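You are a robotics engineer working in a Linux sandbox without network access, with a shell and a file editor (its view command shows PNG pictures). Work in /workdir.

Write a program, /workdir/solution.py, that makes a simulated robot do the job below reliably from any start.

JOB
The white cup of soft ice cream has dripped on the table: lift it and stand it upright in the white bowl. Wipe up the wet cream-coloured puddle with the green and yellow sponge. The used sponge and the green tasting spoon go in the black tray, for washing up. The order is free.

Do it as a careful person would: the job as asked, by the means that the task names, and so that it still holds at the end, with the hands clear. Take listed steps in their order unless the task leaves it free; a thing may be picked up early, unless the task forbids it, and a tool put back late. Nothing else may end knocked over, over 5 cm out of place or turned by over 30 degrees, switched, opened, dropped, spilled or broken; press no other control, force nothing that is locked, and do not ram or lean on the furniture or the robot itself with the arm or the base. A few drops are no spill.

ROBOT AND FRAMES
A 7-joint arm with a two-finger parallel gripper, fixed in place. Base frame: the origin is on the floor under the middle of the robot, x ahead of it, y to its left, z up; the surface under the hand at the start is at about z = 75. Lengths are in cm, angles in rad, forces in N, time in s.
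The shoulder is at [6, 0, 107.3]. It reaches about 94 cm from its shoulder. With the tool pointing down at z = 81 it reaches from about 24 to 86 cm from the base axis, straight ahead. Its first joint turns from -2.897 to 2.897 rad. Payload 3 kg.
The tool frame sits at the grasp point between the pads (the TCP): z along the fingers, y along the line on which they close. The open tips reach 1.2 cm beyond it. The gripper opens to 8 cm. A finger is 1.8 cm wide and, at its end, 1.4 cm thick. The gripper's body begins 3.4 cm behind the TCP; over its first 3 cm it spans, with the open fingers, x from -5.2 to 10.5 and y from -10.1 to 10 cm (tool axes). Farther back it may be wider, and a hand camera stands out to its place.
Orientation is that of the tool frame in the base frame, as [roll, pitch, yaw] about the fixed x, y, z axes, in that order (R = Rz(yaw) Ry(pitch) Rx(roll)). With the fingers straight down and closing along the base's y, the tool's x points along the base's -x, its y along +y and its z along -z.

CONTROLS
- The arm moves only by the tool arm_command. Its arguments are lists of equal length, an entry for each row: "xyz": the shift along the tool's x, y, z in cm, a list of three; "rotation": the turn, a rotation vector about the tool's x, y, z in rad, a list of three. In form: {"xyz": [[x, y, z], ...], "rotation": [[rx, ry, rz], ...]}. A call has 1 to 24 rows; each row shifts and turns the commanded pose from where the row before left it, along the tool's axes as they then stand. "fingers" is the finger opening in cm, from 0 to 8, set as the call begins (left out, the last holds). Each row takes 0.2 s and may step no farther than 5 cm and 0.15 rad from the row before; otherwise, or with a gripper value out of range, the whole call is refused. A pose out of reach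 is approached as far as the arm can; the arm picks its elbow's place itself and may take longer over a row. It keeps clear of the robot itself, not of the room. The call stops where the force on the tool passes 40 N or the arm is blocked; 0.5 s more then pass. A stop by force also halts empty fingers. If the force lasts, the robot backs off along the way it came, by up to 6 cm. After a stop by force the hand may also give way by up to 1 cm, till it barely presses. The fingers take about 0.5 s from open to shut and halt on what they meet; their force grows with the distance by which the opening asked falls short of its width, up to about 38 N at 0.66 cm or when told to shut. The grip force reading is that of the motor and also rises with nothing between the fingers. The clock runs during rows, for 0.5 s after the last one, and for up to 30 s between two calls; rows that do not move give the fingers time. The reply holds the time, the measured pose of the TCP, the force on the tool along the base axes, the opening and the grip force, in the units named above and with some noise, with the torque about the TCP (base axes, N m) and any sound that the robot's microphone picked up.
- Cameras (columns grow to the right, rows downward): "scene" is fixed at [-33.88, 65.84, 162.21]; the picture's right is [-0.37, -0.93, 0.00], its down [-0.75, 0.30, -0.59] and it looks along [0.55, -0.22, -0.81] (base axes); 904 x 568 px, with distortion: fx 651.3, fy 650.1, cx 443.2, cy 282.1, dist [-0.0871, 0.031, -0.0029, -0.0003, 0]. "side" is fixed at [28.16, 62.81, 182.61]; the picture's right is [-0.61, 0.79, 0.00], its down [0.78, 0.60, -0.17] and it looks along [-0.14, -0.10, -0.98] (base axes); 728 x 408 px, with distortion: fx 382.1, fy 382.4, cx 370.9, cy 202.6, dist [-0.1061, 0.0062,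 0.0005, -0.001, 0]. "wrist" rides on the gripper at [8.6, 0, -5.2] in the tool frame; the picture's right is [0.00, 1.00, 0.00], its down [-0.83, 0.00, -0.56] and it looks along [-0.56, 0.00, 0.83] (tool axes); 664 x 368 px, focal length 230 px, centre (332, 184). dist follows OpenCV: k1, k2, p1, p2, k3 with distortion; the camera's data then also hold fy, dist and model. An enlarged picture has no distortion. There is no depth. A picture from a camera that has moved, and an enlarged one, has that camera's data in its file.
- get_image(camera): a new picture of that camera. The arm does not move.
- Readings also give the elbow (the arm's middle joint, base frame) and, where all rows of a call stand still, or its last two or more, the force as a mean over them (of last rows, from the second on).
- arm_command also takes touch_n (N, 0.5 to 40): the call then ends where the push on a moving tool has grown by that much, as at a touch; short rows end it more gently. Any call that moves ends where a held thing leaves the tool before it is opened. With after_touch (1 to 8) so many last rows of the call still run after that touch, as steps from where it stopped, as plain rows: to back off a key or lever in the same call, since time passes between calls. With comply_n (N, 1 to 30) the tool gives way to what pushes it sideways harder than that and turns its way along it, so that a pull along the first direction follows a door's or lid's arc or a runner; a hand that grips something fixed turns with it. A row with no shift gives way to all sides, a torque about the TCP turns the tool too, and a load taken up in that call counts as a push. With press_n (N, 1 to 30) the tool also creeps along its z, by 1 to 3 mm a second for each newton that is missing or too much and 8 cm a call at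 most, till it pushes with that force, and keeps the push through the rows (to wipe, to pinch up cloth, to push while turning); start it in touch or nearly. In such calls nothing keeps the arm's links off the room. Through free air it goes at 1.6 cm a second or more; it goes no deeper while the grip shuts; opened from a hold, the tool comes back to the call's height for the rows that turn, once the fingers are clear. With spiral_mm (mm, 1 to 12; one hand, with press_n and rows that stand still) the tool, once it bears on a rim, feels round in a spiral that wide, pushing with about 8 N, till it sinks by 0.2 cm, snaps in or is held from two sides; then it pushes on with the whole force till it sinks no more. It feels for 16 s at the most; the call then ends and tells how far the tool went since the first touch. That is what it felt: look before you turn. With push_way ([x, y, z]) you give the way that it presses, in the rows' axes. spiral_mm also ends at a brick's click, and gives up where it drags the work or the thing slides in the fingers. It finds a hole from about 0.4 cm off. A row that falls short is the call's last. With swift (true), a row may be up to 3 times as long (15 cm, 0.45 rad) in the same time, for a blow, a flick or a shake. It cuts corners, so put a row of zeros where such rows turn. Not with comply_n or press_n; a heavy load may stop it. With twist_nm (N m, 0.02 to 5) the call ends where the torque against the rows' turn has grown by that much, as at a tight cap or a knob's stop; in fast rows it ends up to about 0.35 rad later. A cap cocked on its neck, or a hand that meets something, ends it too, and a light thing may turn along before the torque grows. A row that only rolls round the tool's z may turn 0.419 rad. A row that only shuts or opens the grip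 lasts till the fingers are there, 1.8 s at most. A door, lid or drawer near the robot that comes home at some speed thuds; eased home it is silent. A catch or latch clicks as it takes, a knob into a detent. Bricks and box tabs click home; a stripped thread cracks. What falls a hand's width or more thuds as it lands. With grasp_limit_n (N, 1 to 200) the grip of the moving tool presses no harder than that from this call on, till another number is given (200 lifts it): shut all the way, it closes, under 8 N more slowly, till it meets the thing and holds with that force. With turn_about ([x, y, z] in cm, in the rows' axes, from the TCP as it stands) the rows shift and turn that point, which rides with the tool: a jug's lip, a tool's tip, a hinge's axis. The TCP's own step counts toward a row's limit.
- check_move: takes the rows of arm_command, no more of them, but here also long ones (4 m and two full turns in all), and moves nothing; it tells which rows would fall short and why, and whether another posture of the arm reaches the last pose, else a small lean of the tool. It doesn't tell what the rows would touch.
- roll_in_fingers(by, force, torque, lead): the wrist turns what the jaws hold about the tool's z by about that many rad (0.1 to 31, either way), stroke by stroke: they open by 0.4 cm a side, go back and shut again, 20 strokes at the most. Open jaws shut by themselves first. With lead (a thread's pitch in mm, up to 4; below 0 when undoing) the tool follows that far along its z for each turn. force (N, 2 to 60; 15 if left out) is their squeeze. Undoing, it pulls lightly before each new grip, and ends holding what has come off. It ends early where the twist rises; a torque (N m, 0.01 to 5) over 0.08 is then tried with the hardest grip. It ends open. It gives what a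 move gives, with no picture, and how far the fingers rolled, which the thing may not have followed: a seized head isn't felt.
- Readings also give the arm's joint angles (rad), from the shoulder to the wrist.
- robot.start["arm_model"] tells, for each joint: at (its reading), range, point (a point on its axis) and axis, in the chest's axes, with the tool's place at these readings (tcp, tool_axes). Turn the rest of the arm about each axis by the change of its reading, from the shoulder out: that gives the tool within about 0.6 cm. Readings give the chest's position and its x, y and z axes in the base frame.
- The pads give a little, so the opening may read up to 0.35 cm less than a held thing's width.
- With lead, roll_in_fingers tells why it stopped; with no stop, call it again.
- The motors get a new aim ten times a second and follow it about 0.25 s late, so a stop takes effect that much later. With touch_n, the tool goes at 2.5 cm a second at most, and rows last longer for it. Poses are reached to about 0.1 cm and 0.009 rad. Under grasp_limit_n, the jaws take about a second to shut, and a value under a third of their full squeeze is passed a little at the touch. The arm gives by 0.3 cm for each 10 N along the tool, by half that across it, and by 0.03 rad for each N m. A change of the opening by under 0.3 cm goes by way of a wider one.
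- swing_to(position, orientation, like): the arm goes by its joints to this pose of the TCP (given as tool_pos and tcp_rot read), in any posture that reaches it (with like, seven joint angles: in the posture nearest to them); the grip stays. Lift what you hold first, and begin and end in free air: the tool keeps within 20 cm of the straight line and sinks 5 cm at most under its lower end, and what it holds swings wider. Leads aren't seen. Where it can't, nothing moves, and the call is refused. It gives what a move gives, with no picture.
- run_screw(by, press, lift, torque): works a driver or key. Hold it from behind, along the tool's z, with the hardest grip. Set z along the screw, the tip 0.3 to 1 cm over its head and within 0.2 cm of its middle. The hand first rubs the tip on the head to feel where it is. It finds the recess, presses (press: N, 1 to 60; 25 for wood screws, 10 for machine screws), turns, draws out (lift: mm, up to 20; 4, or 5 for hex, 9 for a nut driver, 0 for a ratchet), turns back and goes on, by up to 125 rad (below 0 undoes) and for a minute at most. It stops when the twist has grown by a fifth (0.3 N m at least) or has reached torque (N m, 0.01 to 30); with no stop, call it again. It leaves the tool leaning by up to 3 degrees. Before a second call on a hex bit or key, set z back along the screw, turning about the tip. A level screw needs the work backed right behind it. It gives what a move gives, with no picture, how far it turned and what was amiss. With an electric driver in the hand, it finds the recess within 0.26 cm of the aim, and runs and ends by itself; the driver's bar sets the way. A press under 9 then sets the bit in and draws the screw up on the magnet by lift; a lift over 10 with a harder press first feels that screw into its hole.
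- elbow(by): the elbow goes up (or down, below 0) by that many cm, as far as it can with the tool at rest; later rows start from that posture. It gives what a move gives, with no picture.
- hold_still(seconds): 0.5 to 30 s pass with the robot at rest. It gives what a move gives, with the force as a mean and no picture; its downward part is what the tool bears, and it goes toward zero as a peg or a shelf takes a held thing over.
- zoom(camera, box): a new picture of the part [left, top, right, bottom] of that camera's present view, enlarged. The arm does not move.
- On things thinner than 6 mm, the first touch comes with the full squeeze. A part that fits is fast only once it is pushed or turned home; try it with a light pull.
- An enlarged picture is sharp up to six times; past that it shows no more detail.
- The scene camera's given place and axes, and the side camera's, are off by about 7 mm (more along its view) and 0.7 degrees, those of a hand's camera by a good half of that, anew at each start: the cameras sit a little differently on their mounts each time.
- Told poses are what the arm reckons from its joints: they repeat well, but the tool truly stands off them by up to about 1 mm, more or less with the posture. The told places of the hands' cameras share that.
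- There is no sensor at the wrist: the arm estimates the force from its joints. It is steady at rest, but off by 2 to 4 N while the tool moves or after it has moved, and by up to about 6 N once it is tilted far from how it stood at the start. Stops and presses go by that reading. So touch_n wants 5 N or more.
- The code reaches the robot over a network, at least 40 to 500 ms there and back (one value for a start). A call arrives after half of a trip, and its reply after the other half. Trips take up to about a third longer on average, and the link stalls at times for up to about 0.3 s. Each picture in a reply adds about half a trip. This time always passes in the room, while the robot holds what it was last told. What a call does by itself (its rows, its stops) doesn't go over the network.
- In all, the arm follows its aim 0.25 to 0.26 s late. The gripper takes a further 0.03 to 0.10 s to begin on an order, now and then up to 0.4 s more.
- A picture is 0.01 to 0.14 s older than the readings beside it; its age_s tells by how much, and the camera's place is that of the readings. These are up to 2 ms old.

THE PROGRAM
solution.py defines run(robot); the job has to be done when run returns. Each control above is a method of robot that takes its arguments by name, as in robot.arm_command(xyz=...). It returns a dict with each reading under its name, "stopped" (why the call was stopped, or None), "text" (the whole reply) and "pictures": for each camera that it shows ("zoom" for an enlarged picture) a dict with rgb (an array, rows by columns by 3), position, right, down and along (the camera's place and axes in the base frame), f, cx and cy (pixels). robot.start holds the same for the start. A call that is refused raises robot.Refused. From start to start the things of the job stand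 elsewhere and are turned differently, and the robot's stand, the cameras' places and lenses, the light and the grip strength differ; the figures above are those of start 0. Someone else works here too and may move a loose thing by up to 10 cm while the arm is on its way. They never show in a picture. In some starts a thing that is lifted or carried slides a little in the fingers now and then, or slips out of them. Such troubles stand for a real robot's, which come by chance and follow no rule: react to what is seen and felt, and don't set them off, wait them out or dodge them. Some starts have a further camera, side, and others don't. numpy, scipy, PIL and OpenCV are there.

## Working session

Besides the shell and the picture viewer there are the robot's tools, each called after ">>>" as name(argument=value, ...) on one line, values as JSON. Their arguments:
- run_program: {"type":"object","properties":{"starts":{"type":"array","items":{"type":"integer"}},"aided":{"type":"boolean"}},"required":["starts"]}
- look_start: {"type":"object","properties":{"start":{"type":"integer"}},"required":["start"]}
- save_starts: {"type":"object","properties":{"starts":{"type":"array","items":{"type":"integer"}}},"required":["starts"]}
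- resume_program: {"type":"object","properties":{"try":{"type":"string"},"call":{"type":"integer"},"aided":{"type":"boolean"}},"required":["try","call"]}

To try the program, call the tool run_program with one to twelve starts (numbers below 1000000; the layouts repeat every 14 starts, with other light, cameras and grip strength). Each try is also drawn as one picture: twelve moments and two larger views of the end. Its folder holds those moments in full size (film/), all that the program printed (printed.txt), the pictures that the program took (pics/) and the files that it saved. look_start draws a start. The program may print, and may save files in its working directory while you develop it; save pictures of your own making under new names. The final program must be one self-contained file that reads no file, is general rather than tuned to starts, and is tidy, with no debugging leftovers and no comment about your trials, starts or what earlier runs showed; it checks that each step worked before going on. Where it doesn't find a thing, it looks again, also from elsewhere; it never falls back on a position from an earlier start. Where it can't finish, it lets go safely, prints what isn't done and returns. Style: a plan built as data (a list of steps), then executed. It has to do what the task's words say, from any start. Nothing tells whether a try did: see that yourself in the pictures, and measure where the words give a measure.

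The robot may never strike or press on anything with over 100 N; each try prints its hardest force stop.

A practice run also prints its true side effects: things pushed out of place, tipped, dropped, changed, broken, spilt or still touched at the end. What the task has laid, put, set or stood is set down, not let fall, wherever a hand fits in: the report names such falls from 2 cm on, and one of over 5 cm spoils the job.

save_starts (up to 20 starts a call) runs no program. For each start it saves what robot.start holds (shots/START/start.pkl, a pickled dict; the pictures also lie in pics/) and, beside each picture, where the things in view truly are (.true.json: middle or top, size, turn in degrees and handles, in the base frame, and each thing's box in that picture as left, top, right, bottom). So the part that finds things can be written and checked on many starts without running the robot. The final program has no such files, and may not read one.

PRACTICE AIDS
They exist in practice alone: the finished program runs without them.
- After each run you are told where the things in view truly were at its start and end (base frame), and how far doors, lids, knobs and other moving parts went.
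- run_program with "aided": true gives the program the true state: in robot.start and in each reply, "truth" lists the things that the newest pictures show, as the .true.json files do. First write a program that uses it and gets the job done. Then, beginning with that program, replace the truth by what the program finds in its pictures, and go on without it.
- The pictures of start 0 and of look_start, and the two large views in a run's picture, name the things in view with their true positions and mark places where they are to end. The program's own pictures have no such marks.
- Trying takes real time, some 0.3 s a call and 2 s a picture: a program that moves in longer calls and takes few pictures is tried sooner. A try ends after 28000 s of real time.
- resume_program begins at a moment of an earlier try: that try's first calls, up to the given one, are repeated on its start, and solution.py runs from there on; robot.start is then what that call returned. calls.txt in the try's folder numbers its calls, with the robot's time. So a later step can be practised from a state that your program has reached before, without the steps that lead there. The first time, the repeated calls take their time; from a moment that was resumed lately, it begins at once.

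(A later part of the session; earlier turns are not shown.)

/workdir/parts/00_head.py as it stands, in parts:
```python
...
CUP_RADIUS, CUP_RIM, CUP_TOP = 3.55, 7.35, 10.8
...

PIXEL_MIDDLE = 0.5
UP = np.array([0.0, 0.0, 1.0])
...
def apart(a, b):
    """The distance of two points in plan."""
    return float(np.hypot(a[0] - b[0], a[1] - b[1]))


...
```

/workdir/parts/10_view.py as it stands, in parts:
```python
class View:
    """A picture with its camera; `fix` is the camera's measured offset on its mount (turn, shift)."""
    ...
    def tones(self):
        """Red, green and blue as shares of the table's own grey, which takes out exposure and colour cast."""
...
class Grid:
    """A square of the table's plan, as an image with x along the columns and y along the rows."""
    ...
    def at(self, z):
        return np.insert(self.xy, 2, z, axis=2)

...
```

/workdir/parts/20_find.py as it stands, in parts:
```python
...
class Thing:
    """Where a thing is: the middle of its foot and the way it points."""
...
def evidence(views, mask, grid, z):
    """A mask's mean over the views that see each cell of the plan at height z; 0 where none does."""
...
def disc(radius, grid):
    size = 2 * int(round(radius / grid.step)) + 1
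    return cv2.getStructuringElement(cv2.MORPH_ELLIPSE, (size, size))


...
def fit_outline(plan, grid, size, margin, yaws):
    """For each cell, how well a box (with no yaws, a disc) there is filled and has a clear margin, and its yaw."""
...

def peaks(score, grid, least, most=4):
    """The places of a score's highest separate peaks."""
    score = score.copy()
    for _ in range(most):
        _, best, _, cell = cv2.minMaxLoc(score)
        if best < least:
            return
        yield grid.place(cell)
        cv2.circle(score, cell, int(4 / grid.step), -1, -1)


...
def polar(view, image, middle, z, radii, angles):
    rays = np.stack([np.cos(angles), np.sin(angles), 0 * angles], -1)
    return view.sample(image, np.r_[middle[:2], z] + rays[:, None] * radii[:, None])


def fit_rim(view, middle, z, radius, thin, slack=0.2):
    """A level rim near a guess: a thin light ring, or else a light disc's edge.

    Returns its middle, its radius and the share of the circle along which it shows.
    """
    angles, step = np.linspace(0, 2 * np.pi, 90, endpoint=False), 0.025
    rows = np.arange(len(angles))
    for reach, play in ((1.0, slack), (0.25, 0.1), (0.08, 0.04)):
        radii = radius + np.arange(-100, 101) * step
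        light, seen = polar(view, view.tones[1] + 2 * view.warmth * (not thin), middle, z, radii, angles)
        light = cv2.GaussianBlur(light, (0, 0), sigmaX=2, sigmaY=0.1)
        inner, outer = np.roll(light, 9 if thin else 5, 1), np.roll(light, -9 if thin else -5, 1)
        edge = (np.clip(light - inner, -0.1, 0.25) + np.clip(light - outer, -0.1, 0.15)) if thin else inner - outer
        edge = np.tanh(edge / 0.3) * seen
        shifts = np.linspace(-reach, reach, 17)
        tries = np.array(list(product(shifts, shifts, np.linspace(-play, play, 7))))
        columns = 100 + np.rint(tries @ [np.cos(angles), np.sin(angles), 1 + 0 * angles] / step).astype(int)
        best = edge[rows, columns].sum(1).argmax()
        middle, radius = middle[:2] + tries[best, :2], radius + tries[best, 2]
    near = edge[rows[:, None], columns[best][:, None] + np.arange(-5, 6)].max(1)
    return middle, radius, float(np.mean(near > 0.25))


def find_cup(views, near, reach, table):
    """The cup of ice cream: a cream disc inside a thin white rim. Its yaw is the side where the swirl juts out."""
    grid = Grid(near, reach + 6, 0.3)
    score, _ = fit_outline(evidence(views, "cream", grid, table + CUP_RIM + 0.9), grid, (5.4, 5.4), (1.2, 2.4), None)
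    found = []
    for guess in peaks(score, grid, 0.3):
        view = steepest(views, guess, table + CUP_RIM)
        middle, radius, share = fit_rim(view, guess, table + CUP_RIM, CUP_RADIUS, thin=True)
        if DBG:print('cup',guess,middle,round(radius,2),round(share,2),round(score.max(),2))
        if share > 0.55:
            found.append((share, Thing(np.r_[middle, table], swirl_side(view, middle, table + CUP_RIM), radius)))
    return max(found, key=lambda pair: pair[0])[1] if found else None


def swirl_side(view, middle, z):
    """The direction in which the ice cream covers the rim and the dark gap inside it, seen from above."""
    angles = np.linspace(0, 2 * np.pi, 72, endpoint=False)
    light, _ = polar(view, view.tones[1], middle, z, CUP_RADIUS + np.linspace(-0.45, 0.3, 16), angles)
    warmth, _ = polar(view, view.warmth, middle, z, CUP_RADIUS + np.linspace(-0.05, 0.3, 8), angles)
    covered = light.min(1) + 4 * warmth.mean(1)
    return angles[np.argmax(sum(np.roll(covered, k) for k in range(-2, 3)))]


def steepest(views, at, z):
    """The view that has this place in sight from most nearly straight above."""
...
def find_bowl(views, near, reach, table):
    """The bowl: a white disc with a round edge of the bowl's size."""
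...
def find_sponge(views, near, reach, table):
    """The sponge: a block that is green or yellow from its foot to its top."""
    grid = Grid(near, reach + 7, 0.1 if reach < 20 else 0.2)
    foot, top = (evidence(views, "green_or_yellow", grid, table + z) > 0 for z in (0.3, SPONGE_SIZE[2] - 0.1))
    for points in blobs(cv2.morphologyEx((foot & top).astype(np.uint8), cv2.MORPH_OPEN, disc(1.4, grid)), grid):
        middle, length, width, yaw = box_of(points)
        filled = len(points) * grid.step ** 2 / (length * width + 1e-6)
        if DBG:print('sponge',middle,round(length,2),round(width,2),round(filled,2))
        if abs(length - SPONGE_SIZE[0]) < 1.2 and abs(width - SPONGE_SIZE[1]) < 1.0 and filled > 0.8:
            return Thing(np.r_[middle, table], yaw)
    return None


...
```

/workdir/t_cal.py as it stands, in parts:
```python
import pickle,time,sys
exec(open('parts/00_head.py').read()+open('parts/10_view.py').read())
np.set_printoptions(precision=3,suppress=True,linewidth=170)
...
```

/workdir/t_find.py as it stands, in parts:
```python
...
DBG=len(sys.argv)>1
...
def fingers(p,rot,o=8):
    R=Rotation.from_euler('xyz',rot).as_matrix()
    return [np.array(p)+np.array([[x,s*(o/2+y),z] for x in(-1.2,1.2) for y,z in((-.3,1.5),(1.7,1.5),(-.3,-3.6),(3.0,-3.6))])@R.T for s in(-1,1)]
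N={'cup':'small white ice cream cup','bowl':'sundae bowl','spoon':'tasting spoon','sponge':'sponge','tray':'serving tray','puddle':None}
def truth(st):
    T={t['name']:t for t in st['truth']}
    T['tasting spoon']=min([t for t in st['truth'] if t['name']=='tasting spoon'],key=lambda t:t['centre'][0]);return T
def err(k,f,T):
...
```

View /workdir/v/a.png

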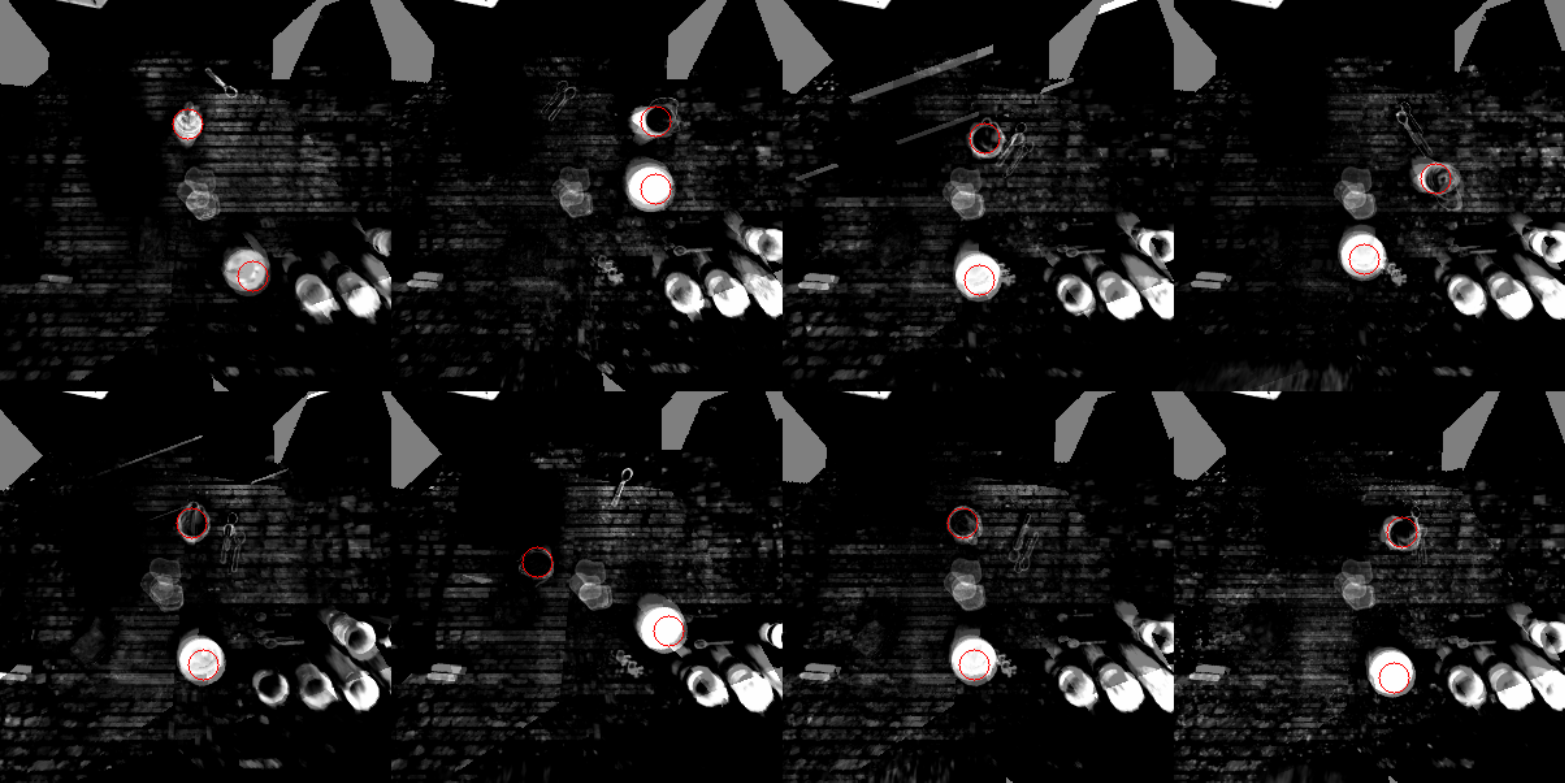

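```bash
cd /workdir && python3 - <<'EOF'
import re
p='parts/20_find.py';s=open(p).read()
old=s[s.index('def fit_rim('):s.index('def swirl_side(')]
new='''def fit_rim(view, middle, z, radius, thin, slack=0.2):
    """A level rim near a guess: a light ring with a dark gap inside it if thin, or else a light disc's edge.

    Returns its middle, its radius and the share of the circle in sight along which it shows.
    """
    angles, step = np.linspace(0, 2 * np.pi, 90, endpoint=False), 0.025
    rows = np.arange(len(angles))[:, None]
    for reach, play in ((1.0, slack), (0.25, 0.1), (0.08, 0.04)):
        radii = radius + np.arange(-100, 101) * step
        light, seen = polar(view, view.tones[1] + 2 * view.warmth * (not thin), middle, z, radii, angles)
        light = cv2.GaussianBlur(light, (0, 0), sigmaX=2, sigmaY=0.1)
        inner, outer = np.roll(light, 9 if thin else 5, 1), np.roll(light, -9 if thin else -5, 1)
        edge = (np.clip(light - inner, -0.1, 0.25) + np.clip(light - outer, -0.1, 0.15)) if thin else inner - outer
        edge = np.tanh(edge / 0.3) * seen
        shifts = np.linspace(-reach, reach, 17)
        tries = np.array(list(product(shifts, shifts, np.linspace(-play, play, 7))))
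        columns = 100 + np.rint(tries @ [np.cos(angles), np.sin(angles), 1 + 0 * angles] / step).astype(int)
        best = edge[rows.T, columns].sum(1).argmax()
        middle, radius = middle[:2] + tries[best, :2], radius + tries[best, 2]
    near = rows, columns[best][:, None] + np.arange(-5, 6)
    shows = ((light - inner > 0.17) if thin else (edge > 0.25))[near].any(1) & seen[near].all(1)
    return middle, radius, shows.sum() / max(seen[near].all(1).sum(), 0.55 * len(angles))


def find_cup(views, near, reach, table):
    """The cup of ice cream: a cream disc inside a thin white rim. Its yaw is the side where the swirl juts out."""
    grid = Grid(near, reach + 6, 0.3)
    score, _ = fit_outline(evidence(views, "cream", grid, table + CUP_RIM + 0.9), grid, (5.4, 5.4), (1.2, 2.4), None)
    found = []
    for guess in peaks(score, grid, 0.25):
        view = steepest(views, guess, table + CUP_RIM)
        middle, radius, share = fit_rim(view, guess, table + CUP_RIM, CUP_RADIUS, thin=True)
        if DBG:print('cup',guess,middle,round(radius,2),round(share,2),round(score.max(),2))
        if share > (0.55 if len(views) == 1 else 0.3):    # several views tell it from the flat puddle by its height
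            found.append((share, Thing(np.r_[middle, table], swirl_side(view, middle, table + CUP_RIM), radius)))
    return max(found, key=lambda pair: pair[0])[1] if found else None


'''
s=s.replace(old,new)
s=s.rstrip('\n')+'''


def find_others(views, near, reach, table, known):
    """Other light things that stand as high as cups do."""
    grid = Grid(near, reach, 0.3)
    white = evidence(views, "white", grid, table + 6.5)
    for thing in known:
        white[np.linalg.norm(grid.xy - thing.at[:2], axis=2) < thing.radius + 1.5] = -1
    round_patch = disc(CUP_RADIUS, grid).astype(np.float32)
    score = cv2.filter2D((white > 0.2).astype(np.float32), -1, round_patch / round_patch.sum())
    return [Thing(np.r_[at, table], 0.0, CUP_RADIUS + 0.5) for at in peaks(score, grid, 0.25, most=12, gap=6.5)]


'''
s=s.replace("def peaks(score, grid, least, most=4):","def peaks(score, grid, least, most=4, gap=4.0):").replace("int(4 / grid.step)","int(gap / grid.step)")
open(p,'w').write(s)
EOF
cat > t_cup2.py <<'EOF'
from t_find import *
for s in [2,3,4,7,11,13,14,15]:
    o=pickle.load(open(f'runs/004_start{s}/out.pkl','rb'));V=o['views'];T=truth(o['start']);c=T[N['cup']]['centre']
    mk=lambda v:View(v['pic'],o['fix']['wrist'],fingers(v['tool_pos'],v['tcp_rot']))
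    a=[];b=[]
    for v in V:
        if v['cam']!='wrist' or v['pic']['rgb'].shape[1]<600 or 'zoom' in v['tag']:continue
        vw=mk(v);grid=Grid([27,60],36,.3)
        score,_=fit_outline(evidence([vw],'cream',grid,75+CUP_RIM+.9),grid,(5.4,5.4),(1.2,2.4),None)
        for g in peaks(score,grid,.25):
            m,r,sh=fit_rim(vw,g,75+CUP_RIM,CUP_RADIUS,True)
            if apart(m,c)<1.2:a.append(f"{v['tag'][:3]}:{sh:.2f}")
            elif sh>.35:b.append(f"{v['tag'][:3]}:{sh:.2f}{m.round()}")
    vs=[mk(V[i]) for i in (0,1,2,3,5)]
    cup,bowl=find_cup(vs,[27,60],45,75.),find_bowl(vs,[27,60],45,75.)
    print(s,'CUP',*a,'ELSE',*b,err('cup',cup,T),err('bowl',bowl,T));print('    ',*[t.at[:2].round() for t in find_others(vs,[27,60],45,75.,[cup,bowl])])
EOF
python3 t_cup2.py
```

```text
2 CUP s0:0.47 s1:0.89 s2:0.79 s3:0.23 sma:0.88 tas:0.70 ser:0.67 ELSE tas:0.40[31. 34.] cup -0.11 +0.08 y-14 r3.57 bowl -0.17 +0.11 r5.60
     [72. 86.] [ 9. 15.] [61. 86.] [ 2. 15.]
3 CUP s0:0.00 s1:0.71 s3:0.06 s4:0.56 sun:0.69 sma:0.90 ELSE s2:0.55[28. 62.] sma:0.36[35. 46.] spo:0.44[ 7. 73.] ser:0.42[25. 59.] cup -0.03 -0.20 y19 r3.56 bowl -0.14 -0.21 r5.55
     [ 8. 15.] [66. 86.] [71. 83.] [ 2. 15.] [56. 86.] [72. 72.]
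4 CUP s0:0.19 s1:0.72 s3:0.01 s4:0.65 sma:0.86 ser:0.58 ELSE s2:0.53[28. 62.] s4:0.57[36. 54.] spo:0.36[ 2. 69.] cup NONE bowl -0.01 +0.13 r5.57Traceback (most recent call last):
  File "/workdir/t_cup2.py", line 16, in <module>
    print(s,'CUP',*a,'ELSE',*b,err('cup',cup,T),err('bowl',bowl,T));print('    ',*[t.at[:2].round() for t in find_others(vs,[27,60],45,75.,[cup,bowl])])
                                                                                                             ~~~~~~~~~~~^^^^^^^^^^^^^^^^^^^^^^^^^^^^^^
  File "<string>", line 446, in find_others
AttributeError: 'NoneType' object has no attribute 'at'
```

```bash
cd /workdir && python3 - <<'EOF'
p='parts/20_find.py';s=open(p).read()
s=s.replace('''    shows = ((light - inner > 0.17) if thin else (edge > 0.25))[near].any(1) & seen[near].all(1)
    return middle, radius, shows.sum() / max(seen[near].all(1).sum(), 0.55 * len(angles))
''','''    in_sight, signs = seen[near].all(1), [edge > 0.25, light - inner > 0.17] if thin else [edge > 0.25]
    shows = np.mean([np.sum(sign[near].any(1) & in_sight) for sign in signs])
    return middle, radius, shows / max(in_sight.sum(), 0.55 * len(angles))
''')
s=s.replace("        if share > (0.55 if len(views) == 1 else 0.3):    # several views tell it from the flat puddle by its height\n","        if share > (0.72 if reach < NEARBY else 0.3):\n")
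s=s.replace("reach < 20","reach < NEARBY")
open(p,'w').write(s)
p='parts/00_head.py';s=open(p).read()
s=s.replace("PIXEL_MIDDLE = 0.5","NEARBY = 20.0    # a search of less reach than this is a close, exact look\nPIXEL_MIDDLE = 0.5")
open(p,'w').write(s)
EOF
sed -i 's/elif sh>.35/elif sh>.55/' t_cup2.py; python3 t_cup2.py; python3 t_find.py | grep -v survey | cut -c1-200
```

```text
2 CUP s0:0.67 s1:0.94 s2:0.80 s3:0.50 sma:0.91 tas:0.85 ser:0.74 ELSE cup -0.11 +0.08 y-14 r3.57 bowl -0.17 +0.11 r5.60
     [72. 86.] [ 9. 15.] [61. 86.] [ 2. 15.]
3 CUP s0:0.28 s1:0.81 s3:0.33 s4:0.71 sun:0.74 sma:0.94 ELSE s2:0.64[28. 62.] spo:0.58[ 7. 73.] cup -0.03 -0.20 y19 r3.56 bowl -0.14 -0.21 r5.55
     [ 8. 15.] [66. 86.] [71. 83.] [ 2. 15.] [56. 86.] [72. 72.]
4 CUP s0:0.38 s1:0.79 s3:0.42 s4:0.65 sma:0.92 ser:0.69 ELSE s2:0.65[28. 62.] s4:0.61[36. 54.] cup +0.10 +0.09 y-149 r3.63 bowl -0.01 +0.13 r5.57
     [ 9. 15.] [66. 87.] [ 2. 15.] [71. 84.] [55. 86.] [67. 15.] [72. 73.]
7 CUP s0:0.27 s1:0.61 s3:0.52 s4:0.79 sun:0.72 sma:0.94 ELSE s2:0.61[29. 62.] cup -0.01 +0.03 y-84 r3.56 bowl -0.01 +0.04 r5.55
     [ 8. 15.] [66. 87.] [55. 86.] [ 2. 15.] [72. 73.] [71. 83.] [61. 83.]
11 CUP s0:0.59 s1:0.87 s2:0.67 s3:0.52 s4:0.77 sma:0.93 ser:0.74 ELSE cup -0.11 +0.02 y-4 r3.58 bowl -0.06 +0.06 r5.57
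     [ 8. 15.] [71. 87.] [ 2. 15.] [61. 86.] [72. 74.] [50. 86.]
13 CUP s0:0.93 s1:0.73 s2:0.91 s3:0.63 s4:0.89 sma:0.94 tas:0.39 spo:0.81 ser:0.87 ELSE tas:0.57[31. 38.] cup -0.09 +0.19 y-168 r3.55 bowl +0.02 +0.21 r5.58
     [71. 86.] [ 9. 15.] [ 2. 15.] [65. 85.] [59. 85.]
14 CUP s0:0.69 s1:0.89 s2:1.00 s3:0.59 s4:0.93 sma:0.94 tas:0.63 ser:0.83 ELSE s2:0.61[29. 62.] cup +0.14 -0.02 y-122 r3.57 bowl +0.21 +0.14 r5.58
     [66. 87.] [ 9. 15.] [ 2. 15.] [56. 86.] [72. 84.] [71. 72.]
15 CUP s0:0.40 s1:0.84 s3:0.60 s4:0.57 sma:0.94 ser:0.76 ELSE s2:0.60[29. 62.] cup -0.04 +0.02 y-38 r3.55 bowl -0.08 +0.09 r5.55
     [ 8. 15.] [66. 87.] [ 2. 15.] [72. 84.] [55. 86.] [72. 72.] [61. 83.]
2 close  cup -0.09 +0.02 y-169 r3.55 | bowl -0.18 +0.16 r5.59 | spoon -0.12 +0.07 y0 | sponge -0.28 +0.09 y-0 | tray +0.00 +0.00 y1 | puddle [34.7 63.7] r4.4
2 scene  cup +0.67 +1.10 y-124 r3.53 | bowl +0.96 +0.87 r5.50 | spoon +0.70 +1.43 y-3 | sponge +0.71 +0.83 y-0 | tray +1.35 +0.85 y0 | puddle [39.5 40.4] r5.2
3 close  cup -0.08 -0.16 y-171 r3.54 | bowl -0.07 -0.16 r5.53 | spoon NONE | sponge -0.07 -0.20 y0 | tray +0.00 -0.35 y0 | puddle [29.8 63.7] r4.4
3 scene  cup +0.08 -1.04 y-131 r3.57 | bowl +0.27 -1.07 r5.52 | spoon +0.16 -0.68 y-3 | sponge +0.70 -0.70 y-1 | tray +0.40 -1.00 y-2 | puddle [30.4 63.4] r4.5
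4 close  cup -0.03 +0.09 y-169 r3.52 | bowl +0.01 +0.14 r5.51 | spoon NONE | sponge -0.01 +0.08 y1 | tray +0.00 +0.00 y1 | puddle [29.8 64. ] r4.4
4 scene  cup +0.13 +0.84 y16 r3.59 | bowl -0.37 +1.47 r5.62 | spoon +0.14 +1.12 y1 | sponge -0.32 +0.52 y1 | tray -0.20 +1.70 y1 | puddle [29.8 65.4] r4.5
7 close  cup -0.02 -0.04 y-169 r3.53 | bowl +0.03 +0.03 r5.52 | spoon NONE | sponge +0.00 +0.02 y1 | tray -0.00 -0.25 y1 | puddle [29.9 63.9] r4.4
7 scene  cup +0.51 +0.09 y-19 r3.60 | bowl +0.13 +0.23 r5.61 | spoon +0.59 +0.00 y0 | sponge +0.09 +0.03 y0 | tray -0.35 -1.25 y1 | puddle [30.2 64.4] r4.6
11 close  cup -0.07 -0.00 y-169 r3.53 | bowl -0.10 +0.07 r5.53 | spoon -0.05 +0.04 y-0 | sponge -0.09 -0.01 y1 | tray -0.00 +0.00 y0 | puddle [24.8 64.2] r4.6
11 scene  cup +1.11 -0.20 y-139 r3.58 | bowl +0.92 -0.44 r5.50 | spoon +1.17 -0.21 y2 | sponge +0.95 -0.85 y-1 | tray +1.50 -0.15 y0 | puddle [26.  63.8] r4.5
13 close  cup -0.09 +0.15 y-168 r3.57 | bowl -0.12 +0.20 r5.55 | spoon -0.11 +0.13 y-0 | sponge -0.10 +0.14 y0 | tray +0.00 +0.25 y0 | puddle [17.6 54.1] r4.9
13 scene  cup +0.47 -3.32 y-58 r3.60 | bowl +0.71 -2.80 r5.62 | spoon +1.04 -4.24 y-0 | sponge +0.17 -3.05 y0 | tray -1.35 -5.25 y0 | puddle [35.7 60.9] r4.5
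14 close  cup +0.17 +0.05 y-167 r3.55 | bowl +0.15 +0.06 r5.55 | spoon +0.10 +0.07 y-0 | sponge +0.12 +0.03 y1 | tray +0.25 +0.85 y1 | puddle [30.1 63.8] r4.4
14 scene  cup -0.54 -0.15 y138 r3.62 | bowl -0.37 +0.10 r5.57 | spoon -0.54 -0.16 y-2 | sponge -0.71 -0.06 y1 | tray +0.05 +1.00 y0 | puddle [36.2 48.5] r4.8
15 close  cup -0.10 +0.08 y-168 r3.55 | bowl -0.11 +0.06 r5.55 | spoon NONE | sponge -0.12 +0.04 y0 | tray +0.00 +0.00 y-2 | puddle [29.8 64. ] r4.4
15 scene  cup -0.06 +0.80 y167 r3.52 | bowl -0.24 +0.46 r5.48 | spoon -0.21 +0.77 y-1 | sponge +0.20 +0.50 y1 | tray -0.60 +0.50 y2 | puddle [34.  43.9] r5.0
```

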